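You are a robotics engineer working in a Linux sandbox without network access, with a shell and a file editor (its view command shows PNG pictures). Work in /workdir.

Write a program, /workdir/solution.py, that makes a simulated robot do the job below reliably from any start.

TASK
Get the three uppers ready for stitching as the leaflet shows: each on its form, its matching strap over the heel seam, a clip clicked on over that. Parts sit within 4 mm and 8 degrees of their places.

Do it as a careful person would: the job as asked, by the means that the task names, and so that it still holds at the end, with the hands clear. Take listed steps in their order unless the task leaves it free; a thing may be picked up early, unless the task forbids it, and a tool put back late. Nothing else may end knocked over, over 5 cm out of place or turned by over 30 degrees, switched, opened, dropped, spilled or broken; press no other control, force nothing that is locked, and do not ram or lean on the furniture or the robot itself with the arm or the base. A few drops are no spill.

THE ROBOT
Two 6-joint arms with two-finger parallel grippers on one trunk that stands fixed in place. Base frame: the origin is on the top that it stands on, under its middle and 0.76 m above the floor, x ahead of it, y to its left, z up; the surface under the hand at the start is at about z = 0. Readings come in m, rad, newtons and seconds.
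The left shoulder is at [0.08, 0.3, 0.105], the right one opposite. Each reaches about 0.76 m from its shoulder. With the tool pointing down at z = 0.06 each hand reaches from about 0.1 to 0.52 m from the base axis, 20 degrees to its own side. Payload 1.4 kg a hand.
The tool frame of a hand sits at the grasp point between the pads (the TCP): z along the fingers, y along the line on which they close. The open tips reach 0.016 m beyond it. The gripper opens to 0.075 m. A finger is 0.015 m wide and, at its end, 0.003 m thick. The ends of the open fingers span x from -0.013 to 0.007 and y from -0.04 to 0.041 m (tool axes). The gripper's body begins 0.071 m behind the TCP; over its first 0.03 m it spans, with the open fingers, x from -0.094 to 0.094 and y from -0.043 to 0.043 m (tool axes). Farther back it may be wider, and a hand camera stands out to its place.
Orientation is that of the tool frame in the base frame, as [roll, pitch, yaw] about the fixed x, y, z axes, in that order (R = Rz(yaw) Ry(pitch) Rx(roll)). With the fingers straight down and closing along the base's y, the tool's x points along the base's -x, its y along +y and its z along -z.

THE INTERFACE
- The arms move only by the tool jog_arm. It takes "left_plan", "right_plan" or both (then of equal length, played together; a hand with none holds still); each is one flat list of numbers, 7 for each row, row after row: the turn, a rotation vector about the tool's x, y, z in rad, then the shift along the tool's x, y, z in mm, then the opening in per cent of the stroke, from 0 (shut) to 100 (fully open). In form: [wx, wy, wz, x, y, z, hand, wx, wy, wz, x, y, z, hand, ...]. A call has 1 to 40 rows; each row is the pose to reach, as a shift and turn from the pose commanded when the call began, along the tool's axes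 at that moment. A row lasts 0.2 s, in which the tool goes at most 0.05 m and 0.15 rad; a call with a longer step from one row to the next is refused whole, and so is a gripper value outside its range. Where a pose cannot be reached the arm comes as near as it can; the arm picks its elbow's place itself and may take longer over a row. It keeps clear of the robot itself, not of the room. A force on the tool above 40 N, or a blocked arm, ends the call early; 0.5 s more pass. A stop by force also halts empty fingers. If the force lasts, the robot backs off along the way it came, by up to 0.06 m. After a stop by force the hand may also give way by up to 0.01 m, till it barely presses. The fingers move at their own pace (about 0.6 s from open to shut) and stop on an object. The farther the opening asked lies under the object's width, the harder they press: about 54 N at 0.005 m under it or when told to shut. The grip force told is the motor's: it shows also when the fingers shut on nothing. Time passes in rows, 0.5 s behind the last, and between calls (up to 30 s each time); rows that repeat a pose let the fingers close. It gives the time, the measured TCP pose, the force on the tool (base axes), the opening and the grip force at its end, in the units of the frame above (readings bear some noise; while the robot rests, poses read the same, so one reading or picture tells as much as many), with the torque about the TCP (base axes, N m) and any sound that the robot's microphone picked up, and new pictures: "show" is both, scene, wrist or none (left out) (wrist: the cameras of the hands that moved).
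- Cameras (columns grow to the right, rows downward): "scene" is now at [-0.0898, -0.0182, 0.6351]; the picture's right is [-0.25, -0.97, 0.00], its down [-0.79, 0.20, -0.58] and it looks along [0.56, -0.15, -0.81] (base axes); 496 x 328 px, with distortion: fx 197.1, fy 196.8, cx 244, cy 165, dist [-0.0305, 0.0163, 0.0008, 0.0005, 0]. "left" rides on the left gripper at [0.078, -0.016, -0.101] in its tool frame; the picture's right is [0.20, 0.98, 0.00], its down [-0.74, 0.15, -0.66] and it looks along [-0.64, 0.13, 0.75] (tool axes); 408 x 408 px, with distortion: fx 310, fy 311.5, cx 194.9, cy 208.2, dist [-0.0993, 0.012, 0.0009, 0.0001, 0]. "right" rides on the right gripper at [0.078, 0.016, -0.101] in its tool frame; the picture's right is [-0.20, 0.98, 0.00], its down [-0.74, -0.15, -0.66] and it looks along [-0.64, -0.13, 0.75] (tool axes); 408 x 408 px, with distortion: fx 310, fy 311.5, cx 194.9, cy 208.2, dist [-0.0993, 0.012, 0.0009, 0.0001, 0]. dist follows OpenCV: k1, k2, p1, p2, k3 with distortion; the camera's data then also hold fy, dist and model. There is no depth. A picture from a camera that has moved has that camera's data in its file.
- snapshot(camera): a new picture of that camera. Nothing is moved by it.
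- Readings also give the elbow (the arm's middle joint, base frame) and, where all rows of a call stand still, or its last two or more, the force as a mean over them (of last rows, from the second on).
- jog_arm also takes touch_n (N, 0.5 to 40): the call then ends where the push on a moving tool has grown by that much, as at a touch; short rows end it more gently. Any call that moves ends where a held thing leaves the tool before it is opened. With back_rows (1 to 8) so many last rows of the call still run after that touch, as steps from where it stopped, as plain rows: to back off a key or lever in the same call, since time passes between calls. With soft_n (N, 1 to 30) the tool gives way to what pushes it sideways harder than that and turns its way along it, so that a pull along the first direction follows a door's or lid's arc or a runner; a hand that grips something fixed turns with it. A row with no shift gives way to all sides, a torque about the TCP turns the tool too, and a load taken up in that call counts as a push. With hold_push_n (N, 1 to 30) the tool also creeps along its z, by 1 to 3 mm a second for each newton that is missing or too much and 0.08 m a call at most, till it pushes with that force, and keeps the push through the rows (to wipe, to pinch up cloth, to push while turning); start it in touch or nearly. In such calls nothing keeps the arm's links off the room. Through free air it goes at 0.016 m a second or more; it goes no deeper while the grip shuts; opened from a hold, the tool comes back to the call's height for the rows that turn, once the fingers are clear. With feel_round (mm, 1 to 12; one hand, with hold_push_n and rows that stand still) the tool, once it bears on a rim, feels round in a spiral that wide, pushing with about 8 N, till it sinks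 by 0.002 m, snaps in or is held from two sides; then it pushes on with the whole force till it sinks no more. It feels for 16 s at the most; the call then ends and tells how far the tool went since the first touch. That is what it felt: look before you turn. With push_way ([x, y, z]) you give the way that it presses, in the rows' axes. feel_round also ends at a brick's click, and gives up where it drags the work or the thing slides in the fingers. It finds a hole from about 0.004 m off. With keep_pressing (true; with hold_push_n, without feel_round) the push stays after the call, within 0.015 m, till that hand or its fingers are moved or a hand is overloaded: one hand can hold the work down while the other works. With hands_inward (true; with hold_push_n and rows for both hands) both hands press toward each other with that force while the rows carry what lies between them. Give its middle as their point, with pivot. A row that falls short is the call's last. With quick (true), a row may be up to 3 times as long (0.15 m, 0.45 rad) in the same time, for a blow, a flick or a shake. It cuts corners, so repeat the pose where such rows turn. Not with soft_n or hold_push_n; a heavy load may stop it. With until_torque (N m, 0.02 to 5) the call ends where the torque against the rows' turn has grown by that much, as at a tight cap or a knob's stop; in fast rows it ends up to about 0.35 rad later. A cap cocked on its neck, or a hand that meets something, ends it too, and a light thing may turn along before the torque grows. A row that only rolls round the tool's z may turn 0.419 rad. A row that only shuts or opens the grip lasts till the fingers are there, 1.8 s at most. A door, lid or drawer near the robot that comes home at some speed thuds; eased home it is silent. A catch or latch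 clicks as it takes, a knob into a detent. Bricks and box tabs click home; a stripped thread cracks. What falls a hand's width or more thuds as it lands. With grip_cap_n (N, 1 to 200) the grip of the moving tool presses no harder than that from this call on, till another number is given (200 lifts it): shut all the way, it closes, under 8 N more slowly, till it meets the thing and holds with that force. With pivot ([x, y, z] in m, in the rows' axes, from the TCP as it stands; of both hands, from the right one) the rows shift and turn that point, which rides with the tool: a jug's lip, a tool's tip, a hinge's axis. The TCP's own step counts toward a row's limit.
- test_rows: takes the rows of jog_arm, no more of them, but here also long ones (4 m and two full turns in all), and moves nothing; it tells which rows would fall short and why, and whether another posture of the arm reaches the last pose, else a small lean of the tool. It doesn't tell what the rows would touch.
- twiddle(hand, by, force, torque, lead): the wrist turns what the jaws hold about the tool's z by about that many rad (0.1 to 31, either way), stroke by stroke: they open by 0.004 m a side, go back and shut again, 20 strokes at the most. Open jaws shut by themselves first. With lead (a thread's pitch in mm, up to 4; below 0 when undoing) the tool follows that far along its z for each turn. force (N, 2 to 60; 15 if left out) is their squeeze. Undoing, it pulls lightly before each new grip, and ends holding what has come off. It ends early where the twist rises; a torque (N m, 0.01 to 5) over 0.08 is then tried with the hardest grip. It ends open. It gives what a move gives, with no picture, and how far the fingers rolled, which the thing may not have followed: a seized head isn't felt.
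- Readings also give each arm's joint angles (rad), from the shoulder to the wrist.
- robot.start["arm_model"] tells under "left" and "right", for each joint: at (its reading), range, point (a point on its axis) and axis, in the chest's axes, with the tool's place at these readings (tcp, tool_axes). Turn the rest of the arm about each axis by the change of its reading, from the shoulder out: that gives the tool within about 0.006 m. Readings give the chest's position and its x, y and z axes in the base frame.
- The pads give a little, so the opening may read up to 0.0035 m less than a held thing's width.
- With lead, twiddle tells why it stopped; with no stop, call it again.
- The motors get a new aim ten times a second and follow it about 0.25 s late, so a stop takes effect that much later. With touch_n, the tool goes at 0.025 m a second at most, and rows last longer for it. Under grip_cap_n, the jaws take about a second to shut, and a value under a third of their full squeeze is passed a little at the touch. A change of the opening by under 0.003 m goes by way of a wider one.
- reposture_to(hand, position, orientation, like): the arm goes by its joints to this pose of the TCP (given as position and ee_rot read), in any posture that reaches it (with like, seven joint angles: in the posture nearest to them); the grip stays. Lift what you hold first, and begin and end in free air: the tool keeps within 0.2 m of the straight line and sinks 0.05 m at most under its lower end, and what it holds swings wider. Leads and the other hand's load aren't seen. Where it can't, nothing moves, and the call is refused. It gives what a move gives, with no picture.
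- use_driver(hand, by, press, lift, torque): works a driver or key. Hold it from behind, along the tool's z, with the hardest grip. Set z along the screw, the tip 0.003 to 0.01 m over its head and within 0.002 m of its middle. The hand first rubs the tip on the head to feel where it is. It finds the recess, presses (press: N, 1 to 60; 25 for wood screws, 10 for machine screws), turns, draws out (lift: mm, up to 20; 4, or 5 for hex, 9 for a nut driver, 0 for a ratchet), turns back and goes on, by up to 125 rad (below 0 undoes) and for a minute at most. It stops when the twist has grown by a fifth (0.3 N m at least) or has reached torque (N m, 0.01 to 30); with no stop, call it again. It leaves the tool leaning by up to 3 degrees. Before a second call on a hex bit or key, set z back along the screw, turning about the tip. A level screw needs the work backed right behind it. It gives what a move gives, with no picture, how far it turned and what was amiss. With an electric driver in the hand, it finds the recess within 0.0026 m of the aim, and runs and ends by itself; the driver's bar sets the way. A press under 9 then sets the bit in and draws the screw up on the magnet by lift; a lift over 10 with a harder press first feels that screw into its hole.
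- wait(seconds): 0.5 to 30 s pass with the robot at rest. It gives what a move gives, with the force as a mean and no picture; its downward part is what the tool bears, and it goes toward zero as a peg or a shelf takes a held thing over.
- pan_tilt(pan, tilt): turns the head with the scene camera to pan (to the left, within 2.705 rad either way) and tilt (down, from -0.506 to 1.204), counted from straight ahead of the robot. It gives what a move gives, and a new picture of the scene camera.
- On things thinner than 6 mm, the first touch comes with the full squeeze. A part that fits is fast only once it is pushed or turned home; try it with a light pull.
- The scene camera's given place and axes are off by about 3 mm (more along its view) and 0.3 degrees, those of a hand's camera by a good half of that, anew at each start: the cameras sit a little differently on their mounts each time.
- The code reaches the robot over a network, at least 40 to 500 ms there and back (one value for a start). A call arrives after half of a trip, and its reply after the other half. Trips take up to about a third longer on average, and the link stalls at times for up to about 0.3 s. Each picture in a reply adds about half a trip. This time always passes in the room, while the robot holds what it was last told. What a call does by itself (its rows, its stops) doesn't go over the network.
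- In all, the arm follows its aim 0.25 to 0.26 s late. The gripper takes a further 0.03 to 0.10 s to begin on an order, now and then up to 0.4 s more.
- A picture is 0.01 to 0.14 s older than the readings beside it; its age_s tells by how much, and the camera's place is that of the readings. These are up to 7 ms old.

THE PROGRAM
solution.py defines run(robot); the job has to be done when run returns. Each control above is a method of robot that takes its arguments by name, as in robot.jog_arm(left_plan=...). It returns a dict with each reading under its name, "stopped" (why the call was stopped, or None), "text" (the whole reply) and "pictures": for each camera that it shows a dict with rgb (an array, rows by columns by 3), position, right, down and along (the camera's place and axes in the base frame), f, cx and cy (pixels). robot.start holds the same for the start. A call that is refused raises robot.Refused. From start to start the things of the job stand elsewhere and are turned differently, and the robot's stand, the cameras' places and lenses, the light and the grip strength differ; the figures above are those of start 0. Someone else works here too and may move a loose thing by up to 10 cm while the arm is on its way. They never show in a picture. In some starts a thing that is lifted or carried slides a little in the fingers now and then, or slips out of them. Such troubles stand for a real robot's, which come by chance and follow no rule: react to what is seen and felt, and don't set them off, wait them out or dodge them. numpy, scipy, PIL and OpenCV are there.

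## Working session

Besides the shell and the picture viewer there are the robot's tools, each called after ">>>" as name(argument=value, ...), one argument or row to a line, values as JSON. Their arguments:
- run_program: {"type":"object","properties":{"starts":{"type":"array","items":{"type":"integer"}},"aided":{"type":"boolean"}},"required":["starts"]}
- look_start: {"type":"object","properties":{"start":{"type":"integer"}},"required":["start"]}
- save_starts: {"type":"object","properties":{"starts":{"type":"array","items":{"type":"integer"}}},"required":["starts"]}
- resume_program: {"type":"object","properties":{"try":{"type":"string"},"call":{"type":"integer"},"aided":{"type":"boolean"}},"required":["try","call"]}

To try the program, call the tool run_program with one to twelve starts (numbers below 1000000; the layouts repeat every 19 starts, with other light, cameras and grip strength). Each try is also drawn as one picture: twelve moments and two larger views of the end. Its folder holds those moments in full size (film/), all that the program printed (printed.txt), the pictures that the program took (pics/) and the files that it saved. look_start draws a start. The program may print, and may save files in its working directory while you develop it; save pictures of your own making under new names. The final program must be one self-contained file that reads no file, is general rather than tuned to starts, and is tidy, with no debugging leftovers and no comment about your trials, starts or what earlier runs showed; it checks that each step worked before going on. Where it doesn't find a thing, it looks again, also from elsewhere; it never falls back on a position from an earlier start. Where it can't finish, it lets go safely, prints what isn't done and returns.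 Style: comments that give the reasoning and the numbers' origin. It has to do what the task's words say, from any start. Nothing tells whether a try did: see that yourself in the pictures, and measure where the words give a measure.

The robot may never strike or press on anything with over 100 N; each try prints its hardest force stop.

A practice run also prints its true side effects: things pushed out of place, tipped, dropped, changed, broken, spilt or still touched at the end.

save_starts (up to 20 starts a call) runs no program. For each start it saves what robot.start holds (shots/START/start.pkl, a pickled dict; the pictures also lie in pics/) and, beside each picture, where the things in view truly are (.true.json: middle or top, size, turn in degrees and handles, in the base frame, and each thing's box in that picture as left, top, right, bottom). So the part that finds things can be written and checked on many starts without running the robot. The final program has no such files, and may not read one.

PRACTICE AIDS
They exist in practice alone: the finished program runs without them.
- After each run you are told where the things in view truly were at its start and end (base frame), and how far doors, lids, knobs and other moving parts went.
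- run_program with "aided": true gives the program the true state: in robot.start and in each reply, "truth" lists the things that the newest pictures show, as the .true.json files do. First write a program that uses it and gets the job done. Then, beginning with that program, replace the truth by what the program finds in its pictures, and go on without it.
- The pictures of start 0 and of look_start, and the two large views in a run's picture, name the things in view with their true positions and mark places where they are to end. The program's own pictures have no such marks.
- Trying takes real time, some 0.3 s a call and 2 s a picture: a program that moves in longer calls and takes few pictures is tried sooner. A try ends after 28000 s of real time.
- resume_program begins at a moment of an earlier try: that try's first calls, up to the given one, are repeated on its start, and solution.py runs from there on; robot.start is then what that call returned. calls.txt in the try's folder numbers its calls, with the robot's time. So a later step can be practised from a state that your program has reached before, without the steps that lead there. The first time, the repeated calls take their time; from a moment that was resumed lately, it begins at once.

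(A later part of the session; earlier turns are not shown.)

```bash
cd /workdir && cat src/p7_job.py
```

```text
# ---------------------------------------------------------------------------------- the job

class Place(namedtuple("Place", "base local")):
    """Where a part can rest: a pose on another thing or, with no base, on the table."""

    def pose(self):
        return self.base.pose() @ self.local if self.base else self.local


class Job:
    TRIES = 10  # moves that one part may take, stops on the way and failed ones included

    def __init__(self, robot):
        self.cell = Cell(robot)
        self.right, self.left = self.cell.arms["right"], self.cell.arms["left"]
        self.clicked = {}  # paint of an upper: its clip
        self.open_steps = [(step, paint) for step, paints in [
            (self.seat_upper, (BLACK, BLUE, RED)),  # black first: that clears the bench beside the board
            (self.hang_strap, (RED, BLACK, BLUE)),  # red first: it may need a stop on a free heel
            (self.press_clip, (RED, BLACK, BLUE))] for paint in paints]

    # -- planning

    def eases(self, arm, part, place, boxes):
        """For each grip, how easily the arm holds the part there and just above; under 0: it cannot."""
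        eases, T = [], place.pose()
        for k, grip in enumerate(part.kind.grips):
            ease = arm.margin(T @ grip)
            if ease > 0:
                room = clearance(moved(T @ grip, HAND_POINTS[7:]), boxes).min()
                ease = min(ease, arm.margin(up(T @ grip, part.kind.approach[-1][0])), 5 * room + 0.02, 0.15 - 1e-3 * k)
            eases.append(ease)
        return eases

    def plan(self, part, goals, stops):
        """The arm, grip and place for the part's next move: to one of the goals, or to a stop on the way.

        A stop lets the hand take a new grip, or the left arm pass the part on to the right."""
        arms, boxes = (self.right, self.left), self.cell.obstacles(part)

        def table(places):  # by place, then by arm and grip; the left arm is the second choice
            return np.array([np.r_[self.eases(self.right, part, place, boxes),
                                   np.array(self.eases(self.left, part, place, boxes)) - 0.02] for place in places])

        ends, between = table(goals), None
        ends[:, len(part.kind.grips):] = -1  # only the right arm has been calibrated on the board
        for slant in part.kind.slants:
            here = table([Place(None, part.pose() @ slant)])[0]
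            worth, places = np.minimum(here, ends), goals
            if worth.max() <= 0 and here.max() > 0 and stops:
                between = table(stops) if between is None else between
                onward = np.minimum(between[:, None], ends).max((1, 2)) - 1e-5 * np.arange(len(stops))
                worth, places = np.minimum(np.minimum(here, between), onward[:, None]) + 1e-3 * onward[:, None], stops
            if worth.max() > 0:
                place, choice = np.unravel_index(worth.argmax(), worth.shape)
                arm, grip = divmod(choice, len(part.kind.grips))
                return arms[arm], slant @ part.kind.grips[grip], places[place]
        raise Trouble(f"no grip gets the {part.name} from where it is to its place")

    def bench(self, upper):
        """Free places for an upper on the table left of the board, where the uppers were laid out."""
        board, boxes = self.cell.board.pose(), self.cell.obstacles(upper)[1:]
        spots = [levelled(board @ shift(-out, y) @ turn(Z, yaw * DEG)) for out in (0.25, 0.29, 0.33, 0.37)
                 for y in (-0.03, -0.07, 0.01, -0.11) for yaw in (0, 25, -25, 50, -50, 90)]
        return [Place(None, T) for T in spots if clearance(moved(T, upper.mesh.points[:72:2]), boxes).min() > 0.025]

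    def slots(self, slots):
        """The free ones of these places on the holder."""
        holder = self.cell.holder
        return [Place(holder, slot) for slot in slots
                if all(apart(slot, rider.local())[0] > 0.025 for rider in self.cell.riders(holder))]

    # -- seeing

    def calibrate(self):
        """Views of the bolted board from several sides reveal the right arm's errors."""
        cell, arm = self.cell, self.right
        cell.board.loosen(spread(4, 4, 0.1, 0.05, 0.05, 0.5))
        seen = 0
        for yaw, x, y in [(90, 0, -0.05), (130, 0.06, -0.04), (175, 0.06, -0.06), (60, -0.12, -0.05),
                          (5, -0.05, -0.05), (50, 0.02, -0.1)]:
            arm.travel(cell.board.pose() @ shift(x, y, 0.13) @ pointing(yaw, 12))
            cell.snap(arm)
            poses = [cell.board.pose() @ turn(Z, angle * DEG) for angle in range(-9, 10, 3)]
            seen += bool(seen and not cell.look(arm, cell.board, again=True)
                         or cell.search(cell.view, arm.camera, cell.board, poses, grid_of(0.04, 0.04), None))
        if seen < 3:
            raise Trouble("the hand's camera does not see the board")

    def unsettle(self, part):
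        """Allow for the part's having shifted on what it rests on."""
        T = part.local()
        if part.parent is self.cell.board:
            part.put(part.parent, levelled(T, BOARD_TOP * MM), ON_FORM)
        elif part.parent:
            part.loosen(ON_EDGE)
        elif abs(T[2, 3]) < 5 * MM and T[2, 2] > np.cos(3 * DEG):
            part.put(None, levelled(T), ON_TABLE)
        else:
            part.loosen(ASTRAY)

    def relocate(self, arm, part):
        """Search the last picture, 5 cm round where they were, for an upper or the holder."""
        cell, T = self.cell, levelled(part.pose())
        if part is cell.holder:
            tries = [(ON_TABLE, [T @ turn(Z, angle * DEG) for angle in (-16, -8, 0, 8, 16, 170, 180, 190)])]
        else:  # an upper may also lie on the board or its forms, or lean on their edges
            turned = [T @ turn(Z, angle * DEG) for angle in range(-24, 25, 8)]
            tries = [(ON_TABLE, turned), (ASTRAY, [up(T, z) @ turn(Y, roll * DEG) for T in turned
                                                   for z in (0.008, 0.022) for roll in (-14, 0, 14)])]
        for sigma, poses in tries:
            part.put(None, None, sigma)
            if cell.search(cell.view, arm.camera, part, poses, grid_of(0.05, 0.05), sigma):
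                return
        raise Trouble(f"the {part.name} is not where it was seen")

    def locate(self, arm, part):
        """Make sure in a new picture where a part is that the hand is about to take."""
        cell, expected = self.cell, part.pose()
        base = part if part.kind is UPPER_KIND else part.parent
        for thing in {base, part}:
            self.unsettle(thing)
        missing = cell.look(arm, *dict.fromkeys([part, base]))
        if base in missing:
            self.relocate(arm, base)
        elif missing:
            self.seek_along(arm, part, [part.local()])
            if not part.known():
                raise Trouble(f"the {part.name} is not on the {base.name}")
        if (apart(expected, part.pose()) > [0.025, 15 * DEG]).any():
            raise Trouble(f"the {part.name} is not where it was expected")

    def seek_along(self, arm, part, slots):
        """Search the last picture for a strap or a clip within 2 cm of these poses on its base."""
        part.put(part.parent, None, ON_EDGE)
        self.cell.search(self.cell.view, arm.camera, part, [part.parent.pose() @ slot for slot in slots],
                         np.outer(np.arange(-20, 21) * MM, [1, 0, 0]), ON_EDGE)

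    def survey_holder(self):
        """See which way the holder faces, and which strap hangs where."""
        cell, arm, holder = self.cell, self.right, self.cell.holder
        if not holder.known():
            cell.find(holder)
        views = [holder.pose() @ turn(Z, side * DEG) @ shift(-0.05, 0, 0.13) @ pointing(0, 10) for side in (0, 180)]
        arm.travel(max(views, key=lambda T: arm.margin(arm.within_reach(T))))
        cell.look(arm)
        self.relocate(arm, holder)
        for strap in cell.straps.values():
            if not strap.known():
                strap.parent = holder
                self.seek_along(arm, strap, STRAP_SLOTS)

    def check_hold(self, arm, base=None):
        """See how the held part sits in the fingers, and where the thing is that it goes on."""
        cell, part = self.cell, arm.held
        part.loosen(part.kind.slip)
        wanted = [part] if base in (None, cell.board) else [part, base]
        for thing in wanted[1:]:
            self.unsettle(thing)
        missing = cell.look(arm, *wanted)
        if part in missing:  # it slides down between the pads and swings about them
            T = part.pose()
            pads = T @ inverse(part.local()) @ shift(z=10 * MM)
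            poses = [pads @ turn(Y, angle * DEG) @ inverse(pads) @ T for angle in range(-24, 25, 6)]
            slides = np.outer(np.arange(-0.6, 0.1, 0.02) * np.ptp(part.mesh.points[:, 2]), T[2, :3])
            if not cell.search(cell.view, arm.camera, part, poses, slides, part.kind.slip):
                raise Trouble(f"the {part.name} is not seen in the fingers")
        print("hold", part.name, gap(np.eye(4), part.anchor)[:3] * 1e3, cell.belief.x[part.slots] * [1e3, 1e3, 1e3, 57, 57, 57], [p.name for p in missing])
        if base in missing:
            self.relocate(arm, base)
            raise Trouble(f"the {base.name} has moved")

    def inspect(self, paint):
        """Look at a heel from the side, with the form's tag in view; returns what is not seen there."""
        cell, arm, upper = self.cell, self.right, self.cell.uppers[paint]
        hook = cell.board.pose() @ SEAT[paint] @ HOOK[paint]
        arm.travel(max((up(hook, 0.05) @ pointing(yaw, lean) for yaw in (0, 180) for lean in (10, 0)), key=arm.margin))
        for rider in cell.riders(upper):
            rider.loosen(LET_GO)
        return cell.look(arm, upper, *cell.riders(upper))

    def rests_at(self, part, place):
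        """Within 3 mm and 6 degrees: the job's 4 and 8, less what the pictures may be off."""
        if not part.known() or part.parent is not place.base:
            return False
        print("rests", part.name, gap(place.local, part.local()) * [1e3, 1e3, 1e3, 57, 57, 57])
        # An upper is long: at 1.5 degrees its ends are 3 mm off.
        return (apart(place.local, part.local()) < [3 * MM, (1.5 if part.kind is UPPER_KIND else 6) * DEG]).all()

    # -- taking and putting

    def take(self, arm, part, grip):
        kind = part.kind
        (self.left if arm is self.right else self.right).park()
        arm.opening = kind.opening
        arm.travel(up(part.pose() @ grip, kind.hovers[0]))
        self.locate(arm, part)
        arm.settle(arm.within_reach(up(part.pose() @ grip, kind.hovers[1])), 1.5 * MM)
        self.locate(arm, part)
        left, _ = arm.lower(part.pose() @ grip, kind.hovers[1] / 4, 9 * MM)
        if left > kind.hovers[1] / 4:
            raise Trouble(f"the fingers met something {left / MM:.0f} mm before the {part.name}")
        if kind is UPPER_KIND:
            self.locate(arm, part)
        arm.settle(part.pose() @ grip, 1.5 * MM if kind is UPPER_KIND else 0.9 * MM)
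        arm.grip(0)
        if abs(arm.width / kind.thickness - 1) > 0.3:
            arm.grip(kind.opening)
            raise Trouble(f"the fingers closed to {arm.width / MM:.1f} mm on the {part.name}")
        # The pads centre the part and turn it flat against them.
        hold = inverse(arm.tool.pose()) @ part.pose()
        flat = hold[:3, np.argmax(abs(hold[1, :3]))]
        hold[:3, :3] = step(np.r_[0, 0, 0, np.cross(flat * np.sign(flat[1]), [0, 1, 0])])[:3, :3] @ hold[:3, :3]
        hold[1, 3] = 0
        arm.held = part
        part.put(arm.tool, hold, kind.slip)
        arm.rise(kind.approach[0][0])
        self.check_hold(arm)

    def put(self, arm, place):
        """Set the held part down and let go; tells whether it clicked."""
        cell, part, kind = self.cell, arm.held, arm.held.kind
        pressed = kind is CLIP_KIND and place.base is not cell.holder

        def goal(height, back=0.):
            return up(place.pose() @ shift(y=-back) @ inverse(part.local()), height)

        arm.travel(goal(*kind.approach[0]))
        self.check_hold(arm, place.base)
        for offsets in kind.approach[1:]:
            arm.settle(arm.within_reach(goal(*offsets)), 0.8 * MM)
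            self.check_hold(arm, place.base)
        arm.settle(goal(*kind.approach[-1]), 0.8 * MM)
        # A clip clicks at about 5 N.  The others need not be pressed: they fall the last millimetre.
        left, clicked = arm.lower(goal(-4 * MM), kind.stride, 18 * MM) if pressed else arm.lower(goal(0.5 * MM), kind.stride)
        print("lowered", part.name, round(left * 1e3, 1), clicked, gap(goal(0), arm.tool.pose()) * [1e3, 1e3, 1e3, 57, 57, 57])
        if not clicked and (pressed or left > 6 * MM):
            raise Trouble(f"the {part.name} did not go home")
        arm.held = None
        part.put(place.base, inverse(place.pose() @ inverse(place.local)) @ part.pose(), LET_GO)
        arm.grip(kind.opening)
        arm.rise(0.05 if kind is UPPER_KIND else 0.03)
        missing = cell.look(arm, part, *([place.base] if kind is not UPPER_KIND else []))
        if part in missing and not clicked:
            raise Trouble(f"the {part.name} is not where it was let go")
        return clicked

    def move(self, part, goals, stops):
        """Make the next move of a part toward one of the goals; returns whether it clicked in there."""
        arm = next((arm for arm in self.cell.arms.values() if arm.held is part), None)
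        if arm is None:
            arm, grip, self.place = self.plan(part, goals, stops)
            self.take(arm, part, grip)
        return self.put(arm, self.place)

    # -- the steps: each does what is due next, and tells whether its part is in place

    def seat_upper(self, paint):
        cell, upper = self.cell, self.cell.uppers[paint]
        seat = Place(cell.board, SEAT[paint])
        if not upper.known():
            cell.find(upper)
        if not self.right.held and (apart(seat.pose(), upper.pose()) < [0.015, 6 * DEG]).all():
            if upper.parent is not cell.board:
                upper.put(cell.board, seat.local, ASTRAY)
            if self.inspect(paint):
                self.relocate(self.right, upper)
            if self.rests_at(upper, seat):
                self.unsettle(upper)
                return True
            upper.put(None, upper.pose(), ASTRAY)
        self.move(upper, [seat], self.bench(upper))
        return False

    def hang_strap(self, paint):
        cell, strap = self.cell, self.cell.straps[paint]
        hook = Place(cell.uppers[paint], HOOK[paint])
        if self.rests_at(strap, hook):
            return True
        if not strap.known():
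            self.survey_holder()
        if not strap.known():
            raise Trouble(f"the {strap.name} is not on the holder")
        heels = [Place(upper, HOOK[upper.paint]) for upper in cell.uppers.values() if not cell.riders(upper)]
        self.move(strap, [hook], heels + self.slots(STRAP_SLOTS))
        return False

    def press_clip(self, paint):
        cell, upper = self.cell, self.cell.uppers[paint]
        if paint in self.clicked:
            return True
        if not cell.holder.known():
            self.survey_holder()
        clip = self.right.held or next(clip for clip in cell.clips if clip not in self.clicked.values())
        # Halfway between the seam and the strap, so that it is close to both.
        seat = HOOK[paint] @ step(gap(HOOK[paint], cell.straps[paint].local()) * [0.5, 0.5, 0, 0, 0, 0]) @ CLIP_SEAT
        if self.move(clip, [Place(upper, seat @ turn(Z, way)) for way in (0, np.pi)], self.slots(CLIP_SLOTS)):
            self.clicked[paint] = clip
        return False

    def back_off(self):
        for arm in self.cell.arms.values():
            if arm.tool.pose()[2, 3] < 0.11:
                arm.rise(0.04)

    def work(self):
        cell = self.cell
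        cell.find(cell.board, cell.holder, *cell.uppers.values())
        self.calibrate()
        while self.open_steps:
            do, paint = self.open_steps[0]
            for _ in range(self.TRIES):
                try:
                    if do(paint):
                        break
                except Trouble as trouble:
                    print(f"Trying again: {trouble}.")
                    self.back_off()
            else:
                raise Trouble("no tries left")
            self.open_steps.pop(0)
        for paint in (BLUE, BLACK, RED):
            upper = cell.uppers[paint]
            upper.loosen(LET_GO)
            print("final", [p.name for p in self.inspect(paint)])
            self.rests_at(upper, Place(cell.board, SEAT[paint]))
            self.rests_at(cell.straps[paint], Place(upper, HOOK[paint]))
            self.rests_at(self.clicked[paint], Place(upper, HOOK[paint] @ CLIP_SEAT))


def run(robot):
    job = Job(robot)
    job.work()
    job.right.park()
```

```bash
cd /workdir && cat src/p1_geom.py src/p2_shapes.py
```

```text
"""Put three uppers on their forms, hang the matching strap over each heel seam, clip it on.

The parts fit with about a millimetre of play, while the arm's readings are off by several
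millimetres and degrees.  So nothing is done by the readings alone: models of the parts are
fitted to the colour borders in the pictures, and one Kalman filter keeps the arms' errors
and the parts' poses together.  Every step is checked in a new picture before the next.

Lengths are in m and angles in rad unless marked.  A pose is a 4 x 4 matrix.
"""
import itertools
from collections import namedtuple

import cv2
import numpy as np
from scipy.interpolate import CubicSpline
from scipy.spatial.transform import Rotation

MM = 1e-3
DEG = np.pi / 180
X, Y, Z = range(3)


# ------------------------------------------------------------------------------------ poses

def shift(x=0., y=0., z=0.):
    T = np.eye(4)
    T[:3, 3] = x, y, z
    return T


def turn(axis, angle):
    T = np.eye(4)
    a, b = (axis + 1) % 3, (axis + 2) % 3
    T[a, a] = T[b, b] = np.cos(angle)
    T[b, a] = np.sin(angle)
    T[a, b] = -T[b, a]
    return T


def step(x):
    """The pose for a shift x[:3] and a rotation vector x[3:]."""
    T = shift(*x[:3])
    T[:3, :3] = cv2.Rodrigues(np.asarray(x[3:], float))[0]
    return T


def gap(A, B):
    """The step that leads from pose A to pose B, in A's axes."""
    D = inverse(A) @ B
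    return np.r_[D[:3, 3], Rotation.from_matrix(D[:3, :3]).as_rotvec()]


def inverse(T):
    back = np.eye(4)
    back[:3, :3] = T[:3, :3].T
    back[:3, 3] = -T[:3, :3].T @ T[:3, 3]
    return back


def moved(T, points):
    return np.asarray(points, float) @ T[:3, :3].T + T[:3, 3]


def frame(right, along, position):
    """A camera's pose from its rounded axes."""
    u, _, v = np.linalg.svd(np.c_[right, np.cross(along, right), along])
    T = shift(*position)
    T[:3, :3] = u @ v
    return T


def pointing(yaw, lean=0.):
    """Fingers down and leaning (degrees) away from the hand's camera, which looks toward yaw."""
    return turn(Z, yaw * DEG) @ turn(Y, np.pi - lean * DEG)


def heading(T):
    return np.arctan2(T[1, 0], T[0, 0])


def levelled(T, height=0.):
    return shift(T[0, 3], T[1, 3], height) @ turn(Z, heading(T))


def up(T, height):
    return shift(z=height) @ T


def apart(A, B):
    """The distance and the angle between two poses."""
    return np.linalg.norm(gap(A, B).reshape(2, 3), axis=1)


def ramp(x, low, high):
    return np.clip((x - low) / (high - low), 0, 1)


# ------------------------------------------------------------------------------- kinematics
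# Link lengths and joint ranges as robot.start["arm_model"] gives them, without its fixed joint.

UPPER_ARM, FOREARM, FOREARM_BEND, WRIST, HAND, CRANK = 0.264, 0.25224, 0.24017, 0.07395, 0.1663, 0.044
JOINT_LOW = np.array([-2.583, -1.536, 0.035, -1.536, -1.536, -2.059])
JOINT_HIGH = np.array([3.019, 2.059, 3.054, 1.536, 1.536, 2.059])
SHOULDER = {"left": np.array([0.06, 0.3, 0.105]), "right": np.array([0.06, -0.3, 0.105])}
LINKS = [((0, 0, 0), Z), ((0.02, 0, 0), Y), ((0, 0, UPPER_ARM), Y), ((-0.06, 0, 0.245), Y),
         ((0, 0, WRIST), X), ((0, 0, 0), Z)]


def chain(side, joints):
    """The poses of the six joints and of the tool."""
    poses = [shift(*SHOULDER[side])]
    for (offset, axis), angle in zip(LINKS, joints):
        poses.append(poses[-1] @ shift(*offset) @ turn(axis, angle))
    return poses[1:] + [poses[-1] @ shift(CRANK, 0, HAND)]


def solve_joints(side, T):
    """The joint angles for a tool pose, and by how much they stay inside their ranges."""
    wrist = moved(T, [-CRANK, 0, -HAND]) - SHOULDER[side]
    swing = np.arctan2(wrist[1], wrist[0])
    M = turn(Z, -swing) @ T
    pitch = np.arctan2(M[0, 2], M[2, 2]) % (2 * np.pi)
    out = np.hypot(*wrist[:2]) - 0.02 - WRIST * np.sin(pitch)
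    up = wrist[2] - WRIST * np.cos(pitch)
    cosine = (out ** 2 + up ** 2 - UPPER_ARM ** 2 - FOREARM ** 2) / (2 * UPPER_ARM * FOREARM)
    bend = np.arccos(np.clip(cosine, -1, 1))
    shoulder = np.arctan2(out, up) - np.arctan2(FOREARM * np.sin(bend), UPPER_ARM + FOREARM * np.cos(bend))
    elbow = bend + FOREARM_BEND
    joints = np.array([swing, shoulder, elbow, pitch - shoulder - elbow,
                       -np.arcsin(np.clip(M[1, 2], -1, 1)), np.arctan2(M[1, 0], M[1, 1])])
    # An elbow within 0.25 rad of straight counts as out of reach: there the tool is hard to steer.
    return joints, min((joints - JOINT_LOW).min(), (JOINT_HIGH - joints).min(), bend - 0.25)


# ----------------------------------------------------------------------------------- shapes
# All sizes (mm) were measured by fitting these meshes to pictures of the hand cameras.
# Each part's y points toward the toe when it is in its place, its z up.

# Paints.  UNSURE may look like wood or black: the holder's mirroring plate, and the tan, shaded
# inside of an upper.  PLAIN is any other colour.
YELLOW, RED, BLUE, BLACK, WOOD, FINGER, UNSURE, PLAIN = range(8)
NAMES = {RED: "red", BLACK: "black", BLUE: "blue"}
SIZE = {RED: 0.972, BLACK: 1.0, BLUE: 1.028}  # sizes 36, 37 and 38, by their lengths

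# Round an upper of size 37, from the heel: foot x, y; rim x, y, z; then the two inner control
# points of the wall's Bezier curve: out and up from the foot, out and down from the rim.
UPPER = np.array([
    [-1.3, -119.8, -2.0, -120.2, 55.2, 0.4, 18.1, -0.6, 17.8],
    [16.2, -113.5, 15.0, -114.2, 55.0, -0.1, 18.1, -0.1, 17.7],
    [24.9, -95.8, 22.6, -97.1, 51.9, -0.4, 18.0, 1.8, 17.8],
    [26.9, -65.6, 24.0, -71.7, 45.6, -0.3, 16.9, 1.3, 15.9],
    [28.3, -25.6, 24.3, -41.2, 39.8, -0.4, 15.7, 2.5, 13.1],
    [33.9, 14.6, 25.5, -11.1, 36.3, -0.7, 15.3, 3.5, 8.8],
    [37.6, 49.2, 24.8, 16.2, 34.6, -0.1, 15.5, 6.9, 5.1],
    [28.9, 85.5, 18.1, 37.1, 34.8, 0.1, 15.8, 17.0, 3.8],
    [12.6, 110.1, 7.7, 47.5, 35.9, 0.7, 16.7, 27.0, 1.9],
    [-5.8, 118.9, -3.0, 50.6, 36.0, 1.1, 19.0, 32.4, 0.5],
    [-22.7, 112.5, -12.9, 47.8, 36.0, 1.3, 18.0, 27.0, 1.0],
    [-36.8, 88.6, -23.3, 37.8, 35.6, 0.4, 15.0, 16.0, 2.8],
    [-41.8, 51.7, -27.9, 17.8, 34.8, -0.1, 14.9, 5.7, 3.6],
    [-33.8, 16.8, -25.7, -9.6, 36.8, -0.8, 15.1, 2.0, 8.0],
    [-26.4, -23.7, -24.7, -39.4, 40.5, -0.4, 15.7, 1.1, 13.0],
    [-28.5, -64.5, -26.6, -70.7, 45.9, 0.0, 16.9, 0.6, 16.0],
    [-28.1, -95.5, -26.0, -97.1, 51.8, 0.1, 18.0, 0.8, 18.0],
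    [-19.1, -113.5, -18.7, -114.0, 54.9, 0.4, 18.1, -0.2, 17.9]])
WALL = 2.3
# Round the foot of its form, in the seated upper's axes; and the form's inset at each height.
FORM = np.array([
    [-3.4, -114.7], [12.3, -110.3], [20.6, -94.8], [22.7, -65.8], [24.2, -25.6], [29.9, 15.0],
    [33.6, 48.6], [24.7, 83.8], [9.3, 106.3], [-5.6, 113.9], [-19.1, 108.5], [-32.2, 86.2],
    [-37.2, 50.9], [-29.5, 17.6], [-22.6, -22.4], [-24.7, -62.9], [-24.8, -92.7], [-17.9, -108.9]])
FORM_INSET = [(0, 0), (0.6, 3.4), (3.3, 8.9), (10.6, 15.4)]
# The centre lines of a strap and of half a clip: y, z and width, from the inside of the fold.
STRAP = [(-4.4, -44.0, 9.0), (-3.4, -38.3, 9.7), (-3.3, -1.1, 15), (-2.6, 0.3, 15), (-1.2, 0.9, 15),
         (1.2, 0.9, 15), (2.6, 0.3, 15), (3.3, -1.1, 15), (3.5, -16.9, 15), (4.5, -21.8, 15)]
STRAP_THICKNESS = 1.9
CLIP = [(7.0, -16.5, 13), (5.7, -10.7, 13), (5.7, -1.2, 13), (5.1, 0.2, 13), (3.7, 0.8, 13)]
# Cuts through a finger in tool axes: z, x from and to, y from and to (from the pad).
FINGER_CUTS = [(-55.5, -56, 6.9, 3.5, 25.9), (-28.3, -43.7, 6.9, 1.8, 14.4), (-11.7, -28.9, 6.9, 0.9, 7.6),
               (0.8, -17.5, 6.9, 0.1, 5.5), (13.9, -5.7, 6.9, 0, 3.1), (15.9, -3.8, 6.6, 0.1, 2.6)]

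BOARD_TOP = 12.1
# Where the uppers sit on the board: 115.3 apart, red on the left, their heels in one line.
SEAT = {paint: shift(((k - 1) * 115.3 + 2) * MM, 113 * (SIZE[paint] - 1) * MM, BOARD_TOP * MM)
        for k, paint in enumerate([RED, BLACK, BLUE])}
# Where straps hang on the holder's plate and clips sit on its rail.
STRAP_SLOTS = [shift(x * MM, 25.1 * MM, 63.7 * MM) for x in (-47, 0, 47)]
CLIP_SLOTS = [shift(x * MM, -25.3 * MM, 39.8 * MM) for x in (-47, 0, 47)]


class Mesh:
    """A closed surface of painted triangles."""

    def __init__(self, points, faces, paint):
        self.points, self.faces, self.paint = points, faces, paint
        edges = np.sort(np.concatenate([faces[:, [0, 1]], faces[:, [1, 2]], faces[:, [2, 0]]]), 1)
        order = np.lexsort(edges.T)
        self.edges = edges[order][::2]
        self.sides = np.tile(np.arange(len(faces)), 3)[order].reshape(-1, 2)  # an edge's two faces

    def __add__(self, other):
        return Mesh(np.vstack([self.points, other.points]),
                    np.vstack([self.faces, other.faces + len(self.points)]), np.r_[self.paint, other.paint])

    def placed(self, T):
        return Mesh(moved(T, self.points), self.faces, self.paint)


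def loft(rings, paint, hoop=False):
    """A skin over rings of points (mm), capped at both ends or closed to a hoop."""
    rings = np.asarray(rings, float) * MM
    count, size, _ = rings.shape
    points = rings.reshape(-1, 3)
    bands = count if hoop else count - 1
    band, k = np.divmod(np.arange(bands * size), size)
    a, b, c, d = [(band + i) % count * size + (k + j) % size for i in (0, 1) for j in (0, 1)]
    faces = np.vstack([np.c_[a, b, d], np.c_[a, d, c]])
    paints = np.tile(np.broadcast_to(paint, bands)[band], 2)
    if not hoop:
        k, last, hub = np.arange(size), (count - 1) * size, np.full(size, len(points))
        faces = np.vstack([faces, np.c_[(k + 1) % size, k, hub], np.c_[last + k, last + (k + 1) % size, hub + 1]])
        points = np.vstack([points, rings[0].mean(0), rings[-1].mean(0)])
        paints = np.r_[paints, [paint] * 2 * size]
    return Mesh(points, faces if np.linalg.det(points[faces]).sum() > 0 else faces[:, ::-1], paints)


def block(x, y, z, paint=PLAIN):
    return loft([[(x[0], y[0], h), (x[1], y[0], h), (x[1], y[1], h), (x[0], y[1], h)] for h in z], paint)


def ribbon(line, thickness, paint):
    across = np.gradient(np.array(line)[:, :2], axis=0)[:, ::-1] * [-1, 1]
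    across *= thickness / 2 / np.linalg.norm(across, axis=1)[:, None]
    return loft([[(-w / 2, y + a, z + b), (w / 2, y + a, z + b), (w / 2, y - a, z - b), (-w / 2, y - a, z - b)]
                 for (y, z, w), (a, b) in zip(line, across)], paint)


def smoothed(table, factor):
    spline = CubicSpline(np.arange(len(table) + 1), np.vstack([table, table[:1]]), bc_type="periodic")
    return spline(np.arange(len(table) * factor) / factor)


def outward(ring):
    along = np.roll(ring, -1, 0) - np.roll(ring, 1, 0)
    return np.c_[along[:, 1], -along[:, 0], 0 * along[:, 0]] / np.hypot(along[:, 0], along[:, 1])[:, None]


def upper_mesh(paint):
    t = smoothed(UPPER, 4)
    up = np.array([0, 0, 1.])
    foot, rim = np.c_[t[:, :2], 0 * t[:, 0]], t[:, 2:5]
    low = foot + outward(foot) * t[:, 5:6] + up * t[:, 6:7]
    high = rim + outward(rim) * t[:, 7:8] - up * t[:, 8:9]
    outside = [(1 - v) ** 3 * foot + 3 * v * (1 - v) ** 2 * low + 3 * v * v * (1 - v) * high + v ** 3 * rim
               for v in (0, 0.15, 0.3, 0.5, 0.7, 0.85, 1)]
    edge = [rim - outward(rim) * WALL * part + up * z for part, z in [(0.3, 0.9), (0.7, 0.9), (1, 0), (1, -1.3)]]
    lining = [outside[3] - outward(foot) * WALL - 2 * up, foot - outward(foot) * WALL]
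    shell = loft(np.array(outside + edge + lining) * SIZE[paint], [paint] * 10 + [UNSURE] * 2 + [paint], hoop=True)
    return shell + loft([lining[1][::2] * SIZE[paint] + up * z for z in (0, 0.1)], UNSURE)


def board_mesh():
    mesh = block((-180, 180), (-165, 140), (0, BOARD_TOP - 0.2))
    for paint, seat in SEAT.items():
        foot = np.c_[smoothed(FORM, 3) * SIZE[paint], np.zeros(3 * len(FORM))]
        mesh += loft([foot - outward(foot) * inset + [0, 0, z] for inset, z in FORM_INSET], WOOD).placed(seat)
        tag = block((-23.8, 20), (-152.6, -136.8), (BOARD_TOP - 0.1, BOARD_TOP + 0.1), paint)
        mesh += tag.placed(shift(seat[0, 3]))
    return mesh


def holder_mesh():
    return (block((-75, 75), (-50, 50), (0, 11.1), WOOD) + block((-70.3, 70.3), (-29, -21.8), (10, 39.8), WOOD)
            + block((-70.5, 70.5), (23.8, 26.3), (10, 63.7), UNSURE))


def clip_mesh():
    bow = [(-y, z, w) for y, z, w in CLIP] + CLIP[::-1]
    return ribbon(bow, 1.8, YELLOW) + block((-6, 6), (-2.45, 2.45), (0.8, 14.9), YELLOW)


def fingers_mesh(width):
    one, other = [loft([[(a, way * c, z), (b, way * c, z), (b, way * d, z), (a, way * d, z)]
                        for z, a, b, c, d in FINGER_CUTS], FINGER).placed(shift(0, way * width / 2))
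                  for way in (1, -1)]
    return one + other
```

```bash
cd /workdir && cat src/p3_vision.py src/p4_belief.py src/p4b_kinds.py
```

```text
# --------------------------------------------------------------------------------- pictures

class View:
    """A picture, its lens, and for each paint a map (0 to 1) of how much a pixel looks like it."""

    def __init__(self, picture):
        self.rgb = picture["rgb"].astype(np.float32)
        self.size = np.array(self.rgb.shape[1::-1])
        self.focal = np.array([picture["f"], picture.get("fy", picture["f"])])
        self.centre = np.array([picture["cx"], picture["cy"]])
        self.dist = np.array(picture.get("dist", np.zeros(5)), float)
        # Light and colour cast vary, so colours count relative to the grey table and board,
        # which are the brighter pixels without much colour.
        image = cv2.GaussianBlur(self.rgb, (0, 0), 0.6)
        some = image[::3, ::3].reshape(-1, 3) + 1
        grey = (some.mean(1) > np.median(some.mean(1))) & (some.max(1) < 1.45 * some.min(1))
        image /= np.median(some[grey] if grey.sum() > 200 else some, 0)
        r, g, b = np.moveaxis(np.log(image + 0.06), 2, 0)
        # Each ramp spans the gap between that paint's colour ratio and the next paint's.
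        red, blue = ramp(r - g, 0.35, 0.75), ramp(b - r, 0.45, 0.9)
        yellow = ramp(g - b - 1.5 * np.maximum(r - g, 0), 0.12, 0.45)  # wood is redder than a clip
        warm = ramp(r - b, 0.15, 0.5)
        self.darkness = ramp(-np.log(image.mean(2) + 0.03), 0.2, 2.0)
        dark = self.darkness * (1 - red) * (1 - blue)
        self.maps = np.stack([yellow, red, blue, dark * (1 - 0.7 * warm), warm * (1 - red) * (1 - yellow),
                              dark * (1 - warm)]).astype(np.float32)

    def pixel(self, points):
        """Where points in the camera's axes show in the picture."""
        depth = np.maximum(points[..., 2], 1e-3)
        x, y = points[..., 0] / depth, points[..., 1] / depth
        k1, k2, p1, p2, _ = self.dist
        r = x * x + y * y
        radial = 1 + k1 * r + k2 * r * r
        return self.centre + self.focal * np.stack([x * radial + 2 * p1 * x * y + p2 * (r + 2 * x * x),
                                                    y * radial + p1 * (r + 2 * y * y) + 2 * p2 * x * y], -1)

    def rays(self, pixels):
        flat = (np.asarray(pixels, float).reshape(-1, 1, 2) - self.centre) / self.focal
        flat = cv2.undistortPoints(flat, np.eye(3), self.dist) if len(flat) else flat
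        return np.c_[flat.reshape(-1, 2), np.ones(len(flat))]

    def shows(self, points):
        pixel = self.pixel(points)
        ahead = np.hypot(points[..., 0], points[..., 1]) < 1.8 * points[..., 2]  # the lens model holds so far
        return ahead & (pixel > 3).all(-1) & (pixel < self.size - 4).all(-1)


def cast(items, rays):
    """Depth, paint and item number of what each ray meets first; items are (mesh, pose) pairs."""
    depth, paint, owner = np.full(len(rays), 9.), np.full(len(rays), PLAIN), np.full(len(rays), -1)
    for number, (mesh, T) in enumerate(items):
        points = moved(T, mesh.points)
        near = np.arange(len(rays))
        if points[:, 2].min() > 0.01:
            flat = points[:, :2] / points[:, 2:]
            near = np.flatnonzero(((rays[:, :2] >= flat.min(0)) & (rays[:, :2] <= flat.max(0))).all(1))
        if not len(near) or points[:, 2].max() < 0.01:
            continue
        # A ray meets a triangle if it is a sum of its corners with no negative weight.
        a, b, c = points[mesh.faces.T]
        duals = np.stack([np.cross(b, c), np.cross(c, a), np.cross(a, b)])
        volume = (duals[0] * a).sum(1)
        front = np.flatnonzero(volume < -1e-15)
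        duals = (duals[:, front] / volume[front, None]).astype(np.float32)
        some = rays[near].astype(np.float32)
        ray, face = np.nonzero((some @ duals[0].T >= 0) & (some @ duals[1].T >= 0) & (some @ duals[2].T >= 0))
        z = 1 / (some[ray] * duals.sum(0)[face]).sum(1)
        order = np.argsort(-z)  # the nearest hit is written last
        order = order[z[order] < depth[near[ray[order]]]]
        hit = near[ray[order]]
        depth[hit], paint[hit], owner[hit] = z[order], mesh.paint[front[face[order]]], number
    return depth, paint, owner


class Outline:
    """Points, about 3 px apart, on the colour borders that one of the items should show."""

    def __init__(self, view, items, number):
        mesh, T = items[number]
        points = moved(T, mesh.points)
        front = np.linalg.det(points[mesh.faces]) < 0
        a, b = mesh.sides.T
        edges = mesh.edges[(front[a] != front[b]) | (front[a] & (mesh.paint[a] != mesh.paint[b]))]
        start, end = points[edges.T]
        length = np.minimum(np.linalg.norm(view.pixel(end) - view.pixel(start), axis=1), 450) / 3
        marks = np.arange(0.5, length.sum())
        edge = np.minimum(np.searchsorted(np.cumsum(length), marks), len(length) - 1)
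        along = (end - start)[edge]
        spots = end[edge] - along * ((np.cumsum(length)[edge] - marks) / length[edge])[:, None]
        along, spots = along[view.shows(spots)], spots[view.shows(spots)]
        normal = (view.pixel(spots + along * 1e-3) - view.pixel(spots))[:, ::-1] * [-1, 1]
        normal /= np.linalg.norm(normal, axis=1)[:, None] + 1e-12
        rays, aside = spots / spots[:, 2:], np.c_[normal / view.focal, np.zeros(len(spots))]
        probes = np.vstack([rays + px * aside for px in (0, -0.8, 0.8, -1.9, 1.9, -4, 4)])
        depth, paint, owner = [answer.reshape(7, -1) for answer in cast(items, probes)]
        key, other, flip = paint[1:3].min(0), paint[1:3].max(0), paint[2] < paint[1]
        # A border counts if nothing hides it, its two sides differ and its paint is wider than the
        # blur.  Under 4 px the paint's hue may be lost, and black beside something unsure may or
        # may not show a border: missing those proves nothing.
        wide, wider = [np.where(flip, paint[k + 1], paint[k]) == key for k in (3, 5)]
        sure = wide & wider & ((other != UNSURE) | (key < BLACK))
        keep = ((depth[0] > spots[:, 2] - 1.2 * MM) & (depth[1:3].min(0) > spots[:, 2] - 8 * MM)
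                & (owner[1:3] == number).any(0) & (key != other) & (key <= FINGER) & (other != FINGER)
                & (wide | (key == BLACK)))
        normal[flip] *= -1  # it points out of the key paint
        self.view, self.key, self.normal, self.sure = view, key[keep], normal[keep], sure[keep]
        self.dim = (((key == RED) | (key == BLUE)) & ~wider & (other != BLACK))[keep]
        self.points = moved(inverse(T), spots[keep])
        self.found, self.clear = view.pixel(spots[keep]), np.zeros(keep.sum())

    def search(self, reach):
        """Find each border in the picture, within about `reach` px, and how clear it is (0 to 1)."""
        if not len(self.key):
            return
        offsets = np.arange(-int(2 * reach) - 8, int(2 * reach) + 9) * 0.5
        lines = self.found[:, None] + offsets[:, None] * self.normal[:, None]
        tangent = self.normal[:, None, ::-1] * [1, -1]

        def sample(image, which):
            return sum(cv2.remap(image, (lines[which] + d * tangent[which]).astype(np.float32), None,
                                 cv2.INTER_LINEAR, borderMode=cv2.BORDER_REPLICATE) for d in (-1, 0, 1)) / 3

        # The paint's map tells which border is meant ...
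        likeness = np.zeros(lines.shape[:2])
        for key in np.unique(self.key):
            likeness[self.key == key] = sample(self.view.maps[key], self.key == key)
        if self.dim.any():
            likeness[self.dim] = np.maximum(likeness[self.dim], 0.8 * sample(self.view.darkness, self.dim))
        drop = likeness[:, 5:-11] - likeness[:, 11:-5]
        row = np.arange(len(lines))
        at = np.argmax(drop * np.exp(-0.5 * (offsets[8:-8] / reach) ** 2), 1)
        clear, at = ramp(drop[row, at], 0.05, 0.3), at + 8
        # ... and the steepest change of the plain colours tells where it is, without the map's bias.
        rgb = sample(self.view.rgb, row)
        profile = (rgb * (rgb[row, at + 4] - rgb[row, at - 4])[:, None]).sum(2)
        slope = np.zeros_like(profile)
        slope[:, 2:-2] = profile[:, 4:] + profile[:, 3:-1] - profile[:, 1:-3] - profile[:, :-4]
        at += np.argmax(slope[row[:, None], at[:, None] + np.arange(-4, 5)], 1) - 4
        before, peak, after = slope[row, at - 1], slope[row, at], slope[row, at + 1]
        offset = offsets[at] + 0.25 * np.clip((before - after) / np.minimum(before - 2 * peak + after, -1e-6), -2, 2)
        self.found = self.found + offset[:, None] * self.normal
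        self.clear = clear * (peak >= np.maximum(before, after))

    def misses(self, T):
        """By how many px the item at pose T misses the borders, and how a step of it changes that."""
        spots = moved(T, self.points)
        pixel = self.view.pixel(spots)
        slope = np.stack([((self.view.pixel(spots + 1e-6 * axis) - pixel) * self.normal).sum(1)
                          for axis in T[:3, :3].T], 1) * 1e6
        return ((pixel - self.found) * self.normal).sum(1), np.c_[slope, np.cross(self.points, slope)]


def scan(view, items, shifts, hidden):
    """How well the items' paints match the picture at each shift (camera axes); 1 is a full match."""
    points = np.vstack([moved(T, mesh.points) for mesh, T in items])
    if points[:, 2].min() < 0.02:
        return np.full(len(shifts), -1.)
    flat = points[:, :2] / points[:, 2:]
    low, high = flat.min(0), flat.max(0)
    pitch = np.sqrt((high - low).prod()) / 22  # some 250 rays hit the items
    x, y = np.meshgrid(*[np.arange(a - 2 * pitch, b + 2.5 * pitch, pitch) for a, b in zip(low, high)])
    rays = np.c_[x.ravel(), y.ravel(), np.ones(x.size)]
    depth, paint, _ = cast(items, rays)
    near = cv2.erode(depth.reshape(x.shape), np.ones((5, 5))).ravel()
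    spots = rays * np.where(depth < 9, depth, near)[:, None]
    score, total = np.zeros(len(shifts)), 0.
    for key in np.unique(paint[paint < FINGER]):
        # The paint should show on its own area and not in a ring round it.  Small patches count
        # by the root of their area, so that a tag or a strap still tells which way a thing faces.
        own = paint == key
        ring = cv2.dilate(own.reshape(x.shape).astype(np.uint8), np.ones((5, 5))).ravel() > 0
        ring &= ~own & ((paint != UNSURE) | (key < BLACK))
        tried = spots[own | ring][None] + shifts[:, None]
        u, v = np.moveaxis(np.clip(view.pixel(tried) + 0.5, 0, view.size - 1).astype(int), 2, 0)
        likeness = ramp(view.maps[key], 0.4, 0.7)[v, u]  # shadows reach 0.45 in the map of black
        votes = np.where(own[own | ring], 1.5 * likeness - 0.5, -likeness) * view.shows(tried) * ~hidden[v, u]
        score += votes.sum(1) / np.sqrt(own.sum())
        total += np.sqrt(own.sum())
    return score / max(total, 1)


# ----------------------------------------------------------------------------------- belief

def spread(x, y, z, about_x, about_y, about_z):
    """Standard deviations of a pose, given in mm and degrees."""
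    return np.r_[np.array([x, y, z]) * MM, np.array([about_x, about_y, about_z]) * DEG]


class Belief:
    """The filter's state: small corrections to the arms, cameras and parts, and their covariance."""

    def __init__(self):
        self.x, self.P = np.zeros(0), np.zeros((0, 0))

    def add(self, sigma):
        slots = slice(len(self.x), len(self.x) + len(sigma))
        self.x, self.P = np.pad(self.x, (0, len(sigma))), np.pad(self.P, (0, len(sigma)))
        self.fade(slots, sigma)
        return slots

    def fade(self, slots, sigma, keep=0.):
        """Forget what is known of these corrections, wholly or but for the share `keep`."""
        self.x[slots] *= keep
        self.P[slots] *= keep
        self.P[:, slots] *= keep
        self.P[slots, slots] += np.diag(np.square(sigma)) * (1 - keep ** 2)

    def updated(self, information, pull):
        return self.x + np.linalg.solve(np.eye(len(self.x)) + self.P @ information, self.P @ pull)


class Part:
    """A rigid thing.  Its pose is its parent's, then `anchor`, then the filter's correction."""

    def __init__(self, belief, name, mesh=None, paint=None):
        self.belief, self.name, self.mesh, self.paint = belief, name, mesh, paint
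        self.parent, self.anchor = None, None  # no anchor: not found yet
        self.slots = belief.add(np.zeros(6))

    def put(self, parent, anchor, sigma):
        self.parent, self.anchor = parent, anchor
        self.belief.fade(self.slots, sigma)

    def loosen(self, sigma):
        self.put(self.parent, self.local(), sigma)

    def local(self, x=None):
        return self.anchor @ step((self.belief.x if x is None else x)[self.slots])

    def pose(self, x=None):
        return self.parent.pose(x) @ self.local(x) if self.parent else self.local(x)

    def lineage(self):
        return [self] + (self.parent.lineage() if self.parent else [])

    def known(self):
        return all(part.anchor is not None for part in self.lineage())


class Tool(Part):
    """A hand where it truly is, from the joint readings.

    An arm's error is explained to half a millimetre by a shifted and tilted base, an offset
    at each joint and a sag of the elbow and the wrist; the rest is `play`, which changes slowly
    with the posture."""

    PLAY = spread(0.6, 0.6, 0.6, 0.2, 0.2, 0.2)

    def __init__(self, belief, side):
        super().__init__(belief, side + " hand")
        self.side, self.anchor, self.joints = side, np.eye(4), np.zeros(6)
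        self.play = self.slots
        belief.add(np.r_[spread(3, 3, 3, 0.8, 0.8, 0.5), np.array([1.5, 1.5, 2, 2, 3, 3, 1, 0.3, 0.3]) * DEG])
        self.slots = slice(self.play.start, len(belief.x))
        belief.fade(self.play, self.PLAY)

    def read(self, T):
        joints = solve_joints(self.side, T)[0]
        self.belief.fade(self.play, self.PLAY, keep=np.exp(-np.sum((joints - self.joints) ** 2)))
        self.joints = joints

    def true_pose(self, joints, x=None):
        play, base, offsets, sag = np.split((self.belief.x if x is None else x)[self.slots], [6, 12, 18])
        # The levers that gravity has on the elbow and the two wrist joints.
        forearm, hand = joints[1] + joints[2], joints[1:4].sum()
        levers = [np.sin(forearm - FOREARM_BEND), np.sin(hand) * np.cos(joints[4]), np.cos(hand) * np.sin(joints[4])]
        return step(base) @ chain(self.side, joints + offsets + np.r_[0, 0, sag * levers, 0])[-1] @ step(play)

    def local(self, x=None):
        return self.true_pose(self.joints, x)

    def reading_for(self, T):
        """The pose to command so that the hand truly gets to T, its joints, and their margin."""
        reading = T
        for _ in range(3):
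            joints = solve_joints(self.side, reading)[0]
            reading = T @ inverse(self.true_pose(joints)) @ chain(self.side, joints)[-1]
        return (reading, *solve_joints(self.side, reading))


class Fit:
    """The filter's update for one picture: `subjects` are fitted, `others` only hide them."""

    # Blur and the meshes' own errors limit what one picture can tell about a part.
    FLOOR = spread(0.2, 0.2, 0.2, 0.15, 0.15, 0.15)

    def __init__(self, view, camera, subjects, others, start=None):
        """`start` is a pose in the camera's axes for the first subject, to begin the fit from."""
        belief = camera.belief
        self.belief, self.view, self.camera, self.subjects = belief, view, camera, subjects

        def poses(x, parts):
            back = inverse(camera.pose(x))
            return [back @ part.pose(x) for part in parts]

        gains = self.gains(camera, poses)
        x = belief.x
        if start is not None:
            weighed = gains[0].T / (10 * self.FLOOR) ** 2
            x = belief.updated(weighed @ gains[0], weighed @ gap(poses(x, subjects)[0], start))
        reaches = [None] * len(subjects)
        for lap in itertools.count():
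            items = list(zip([part.mesh for part in subjects + others], poses(x, subjects + others)))
            self.outlines = [Outline(view, items, k) for k in range(len(subjects))]
            for k, outline in enumerate(self.outlines):
                if lap == 0:  # search as far as the belief leaves open
                    slopes = outline.misses(items[k][1])[1] @ gains[k]
                    doubt = np.sqrt(np.max(((slopes @ belief.P) * slopes).sum(1), initial=0))
                    reaches[k] = np.clip(2 * doubt, 3, 12 if start is None else 7)
                else:
                    reaches[k] = max(2, 0.7 * reaches[k])
                outline.search(reaches[k])
            for _ in range(3):
                self.information, pull = self.evidence(poses(x, subjects), gains, reaches)
                x = belief.updated(self.information, pull + self.information @ (x - belief.x))
            if lap > 1 and max(reaches) == 2:
                break
        self.x = x
        self.shown, self.matched = {}, {}
        for part, outline, T in zip(subjects, self.outlines, poses(x, subjects)):
            matched = (abs(outline.misses(T)[0]) < 1) & (outline.clear > 0.3)
            self.shown[part], self.matched[part] = np.sum(matched | outline.sure), np.sum(matched)

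    def gains(self, camera, poses):
        """How each correction moves each subject as the camera sees it."""
        x = self.belief.x
        gains = np.zeros((len(self.subjects), 6, len(x)))
        backs = [inverse(T) for T in poses(x, self.subjects)]
        for link in {link for part in self.subjects + [camera] for link in part.lineage()}:
            for slot in range(link.slots.start, link.slots.stop):
                nudged = x + 1e-4 * (np.arange(len(x)) == slot)
                for k, T in enumerate(poses(nudged, self.subjects)):
                    D = (backs[k] @ T) * 1e4
                    gains[k, :, slot] = D[0, 3], D[1, 3], D[2, 3], D[2, 1], D[0, 2], D[1, 0]
        return gains

    def evidence(self, poses, gains, reaches):
        information, pull = 0, 0
        for outline, T, gain, reach in zip(self.outlines, poses, gains, reaches):
            miss, slope = outline.misses(T)
            # Borders scatter by 0.5 px; far ones are mostly wrong ones and count little.
            weight = outline.clear / (1 + (miss / max(0.4, 0.2 * reach)) ** 2) / 0.5 ** 2
            # Blur may also move all of a part's borders outward, by 0.2 px.
            slope = np.c_[slope, np.ones(len(miss))]
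            sharp = slope.T @ (slope * weight[:, None])
            soften = np.linalg.inv(np.eye(7) + sharp * np.r_[self.FLOOR, 0.2] ** 2)
            information += gain.T @ (soften @ sharp)[:6, :6] @ gain
            pull -= gain.T @ (soften @ slope.T @ (weight * miss))[:6]
        return information, pull

    def share(self, part):
        """The share of the part's borders that the picture bears out; a few borders prove nothing."""
        return self.matched.get(part, 0) / max(self.shown.get(part, 0), 12)

    def accept(self):
        P = np.linalg.solve(np.eye(len(self.x)) + self.belief.P @ self.information, self.belief.P)
        self.belief.x, self.belief.P = self.x, (P + P.T) / 2


# --------------------------------------------------------------------------------- handling

# How far a part may be from where it was last seen, by what it rests on.
ON_TABLE = spread(6, 6, 0.3, 0.2, 0.2, 3)      # flat, but it may have been nudged
ON_FORM = spread(0.7, 0.7, 0.15, 0.1, 0.1, 0.4)  # an upper has 1.5 mm of play round its form
ON_EDGE = spread(2, 0.5, 0.3, 2, 1, 1.5)       # straps and clips slide along what they hang on
LET_GO = spread(1.5, 1.5, 2, 2, 2, 2)
ASTRAY = spread(5, 5, 6, 6, 6, 4)

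# A strap's fold rests on the rim, at the seam: half a wall in from the heel's outside and 0.5 mm
# more, since the wall curves away under its edges.  The clip rests on the fold.
HOOK = {paint: shift(-1.8 * MM * size, (-120.2 * size + WALL / 2 + 0.5) * MM, 56.1 * MM * size)
        for paint, size in SIZE.items()}
CLIP_SEAT = shift(z=STRAP_THICKNESS * MM)


def pinches(lowest):
    """Grips across a strap's or a clip's thickness, with the fingertips' lower corner at this height of it."""
    grips = [pointing(yaw, lean) @ shift(1.5 * MM, 0, -10 * MM)  # on the middle of the pads' last 12 mm
             for yaw in (0, 180) for lean in (10, 5, 15, 0, 20, -5, 25, -10)]
    corners = MM * np.array([(-3.8, 0, 15.9), (6.6, 0, 15.9)])
    return [up(grip, lowest - moved(grip, corners)[:, 2].min()) for grip in grips]


def slanted(angle):
    """A roll (degrees) of the grip on an upper, raised so that the lower finger still clears the table."""
    return shift(z=0.023 + 0.038 * abs(np.sin(angle * DEG))) @ turn(Y, angle * DEG) @ shift(z=-0.023)


# How each kind of part is handled.  `grips` are hand poses in its axes, the handiest first; `slants`
# change them where the arm cannot else reach the part, which then rights itself in the pads.  The hand
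# looks from the heights in `hovers` before it takes the part, and from the (height, way back from
# the toe) in `approach` before it lowers it in strides.  `slip` is how it may shift in the fingers.
Kind = namedtuple("Kind", "thickness opening grips slants hovers approach stride slip")
# Across the waist, low down where the walls are upright, the camera behind the heel or the toe.
UPPER_KIND = Kind(0.054, 0.075,
                  [shift(0, -0.035, 0.023) @ pointing(yaw, lean) for yaw in (90, -90) for lean in (8, 0, 16, -8, 22)],
                  [slanted(angle) for angle in (0, 8, -8, 15, -15, 22, -22)],
                  (0.065, 0.042), [(0.035, 0), (0.018, 0)], 4 * MM, spread(0.5, 2, 3, 2.5, 1.5, 1.5))
# The long leg goes down outside the heel first and then comes in, till the short one is over the rim.
STRAP_KIND = Kind(0.0084, 0.021, pinches(-11.5 * MM), [np.eye(4)],
                  (0.04, 0.018), [(0.057, 0.006), (0.028, 0.004), (0.027, 0)], 2.5 * MM, spread(0.4, 0.3, 2, 1.5, 3, 1.5))
# The pads take the tab and stay 2.8 mm clear of the bow.
CLIP_KIND = Kind(0.0049, 0.021, pinches(4.5 * MM), [np.eye(4)],
                 (0.04, 0.016), [(0.035, 0), (0.02, 0)], 2 * MM, spread(0.4, 0.3, 2, 1.5, 3, 1.5))
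```

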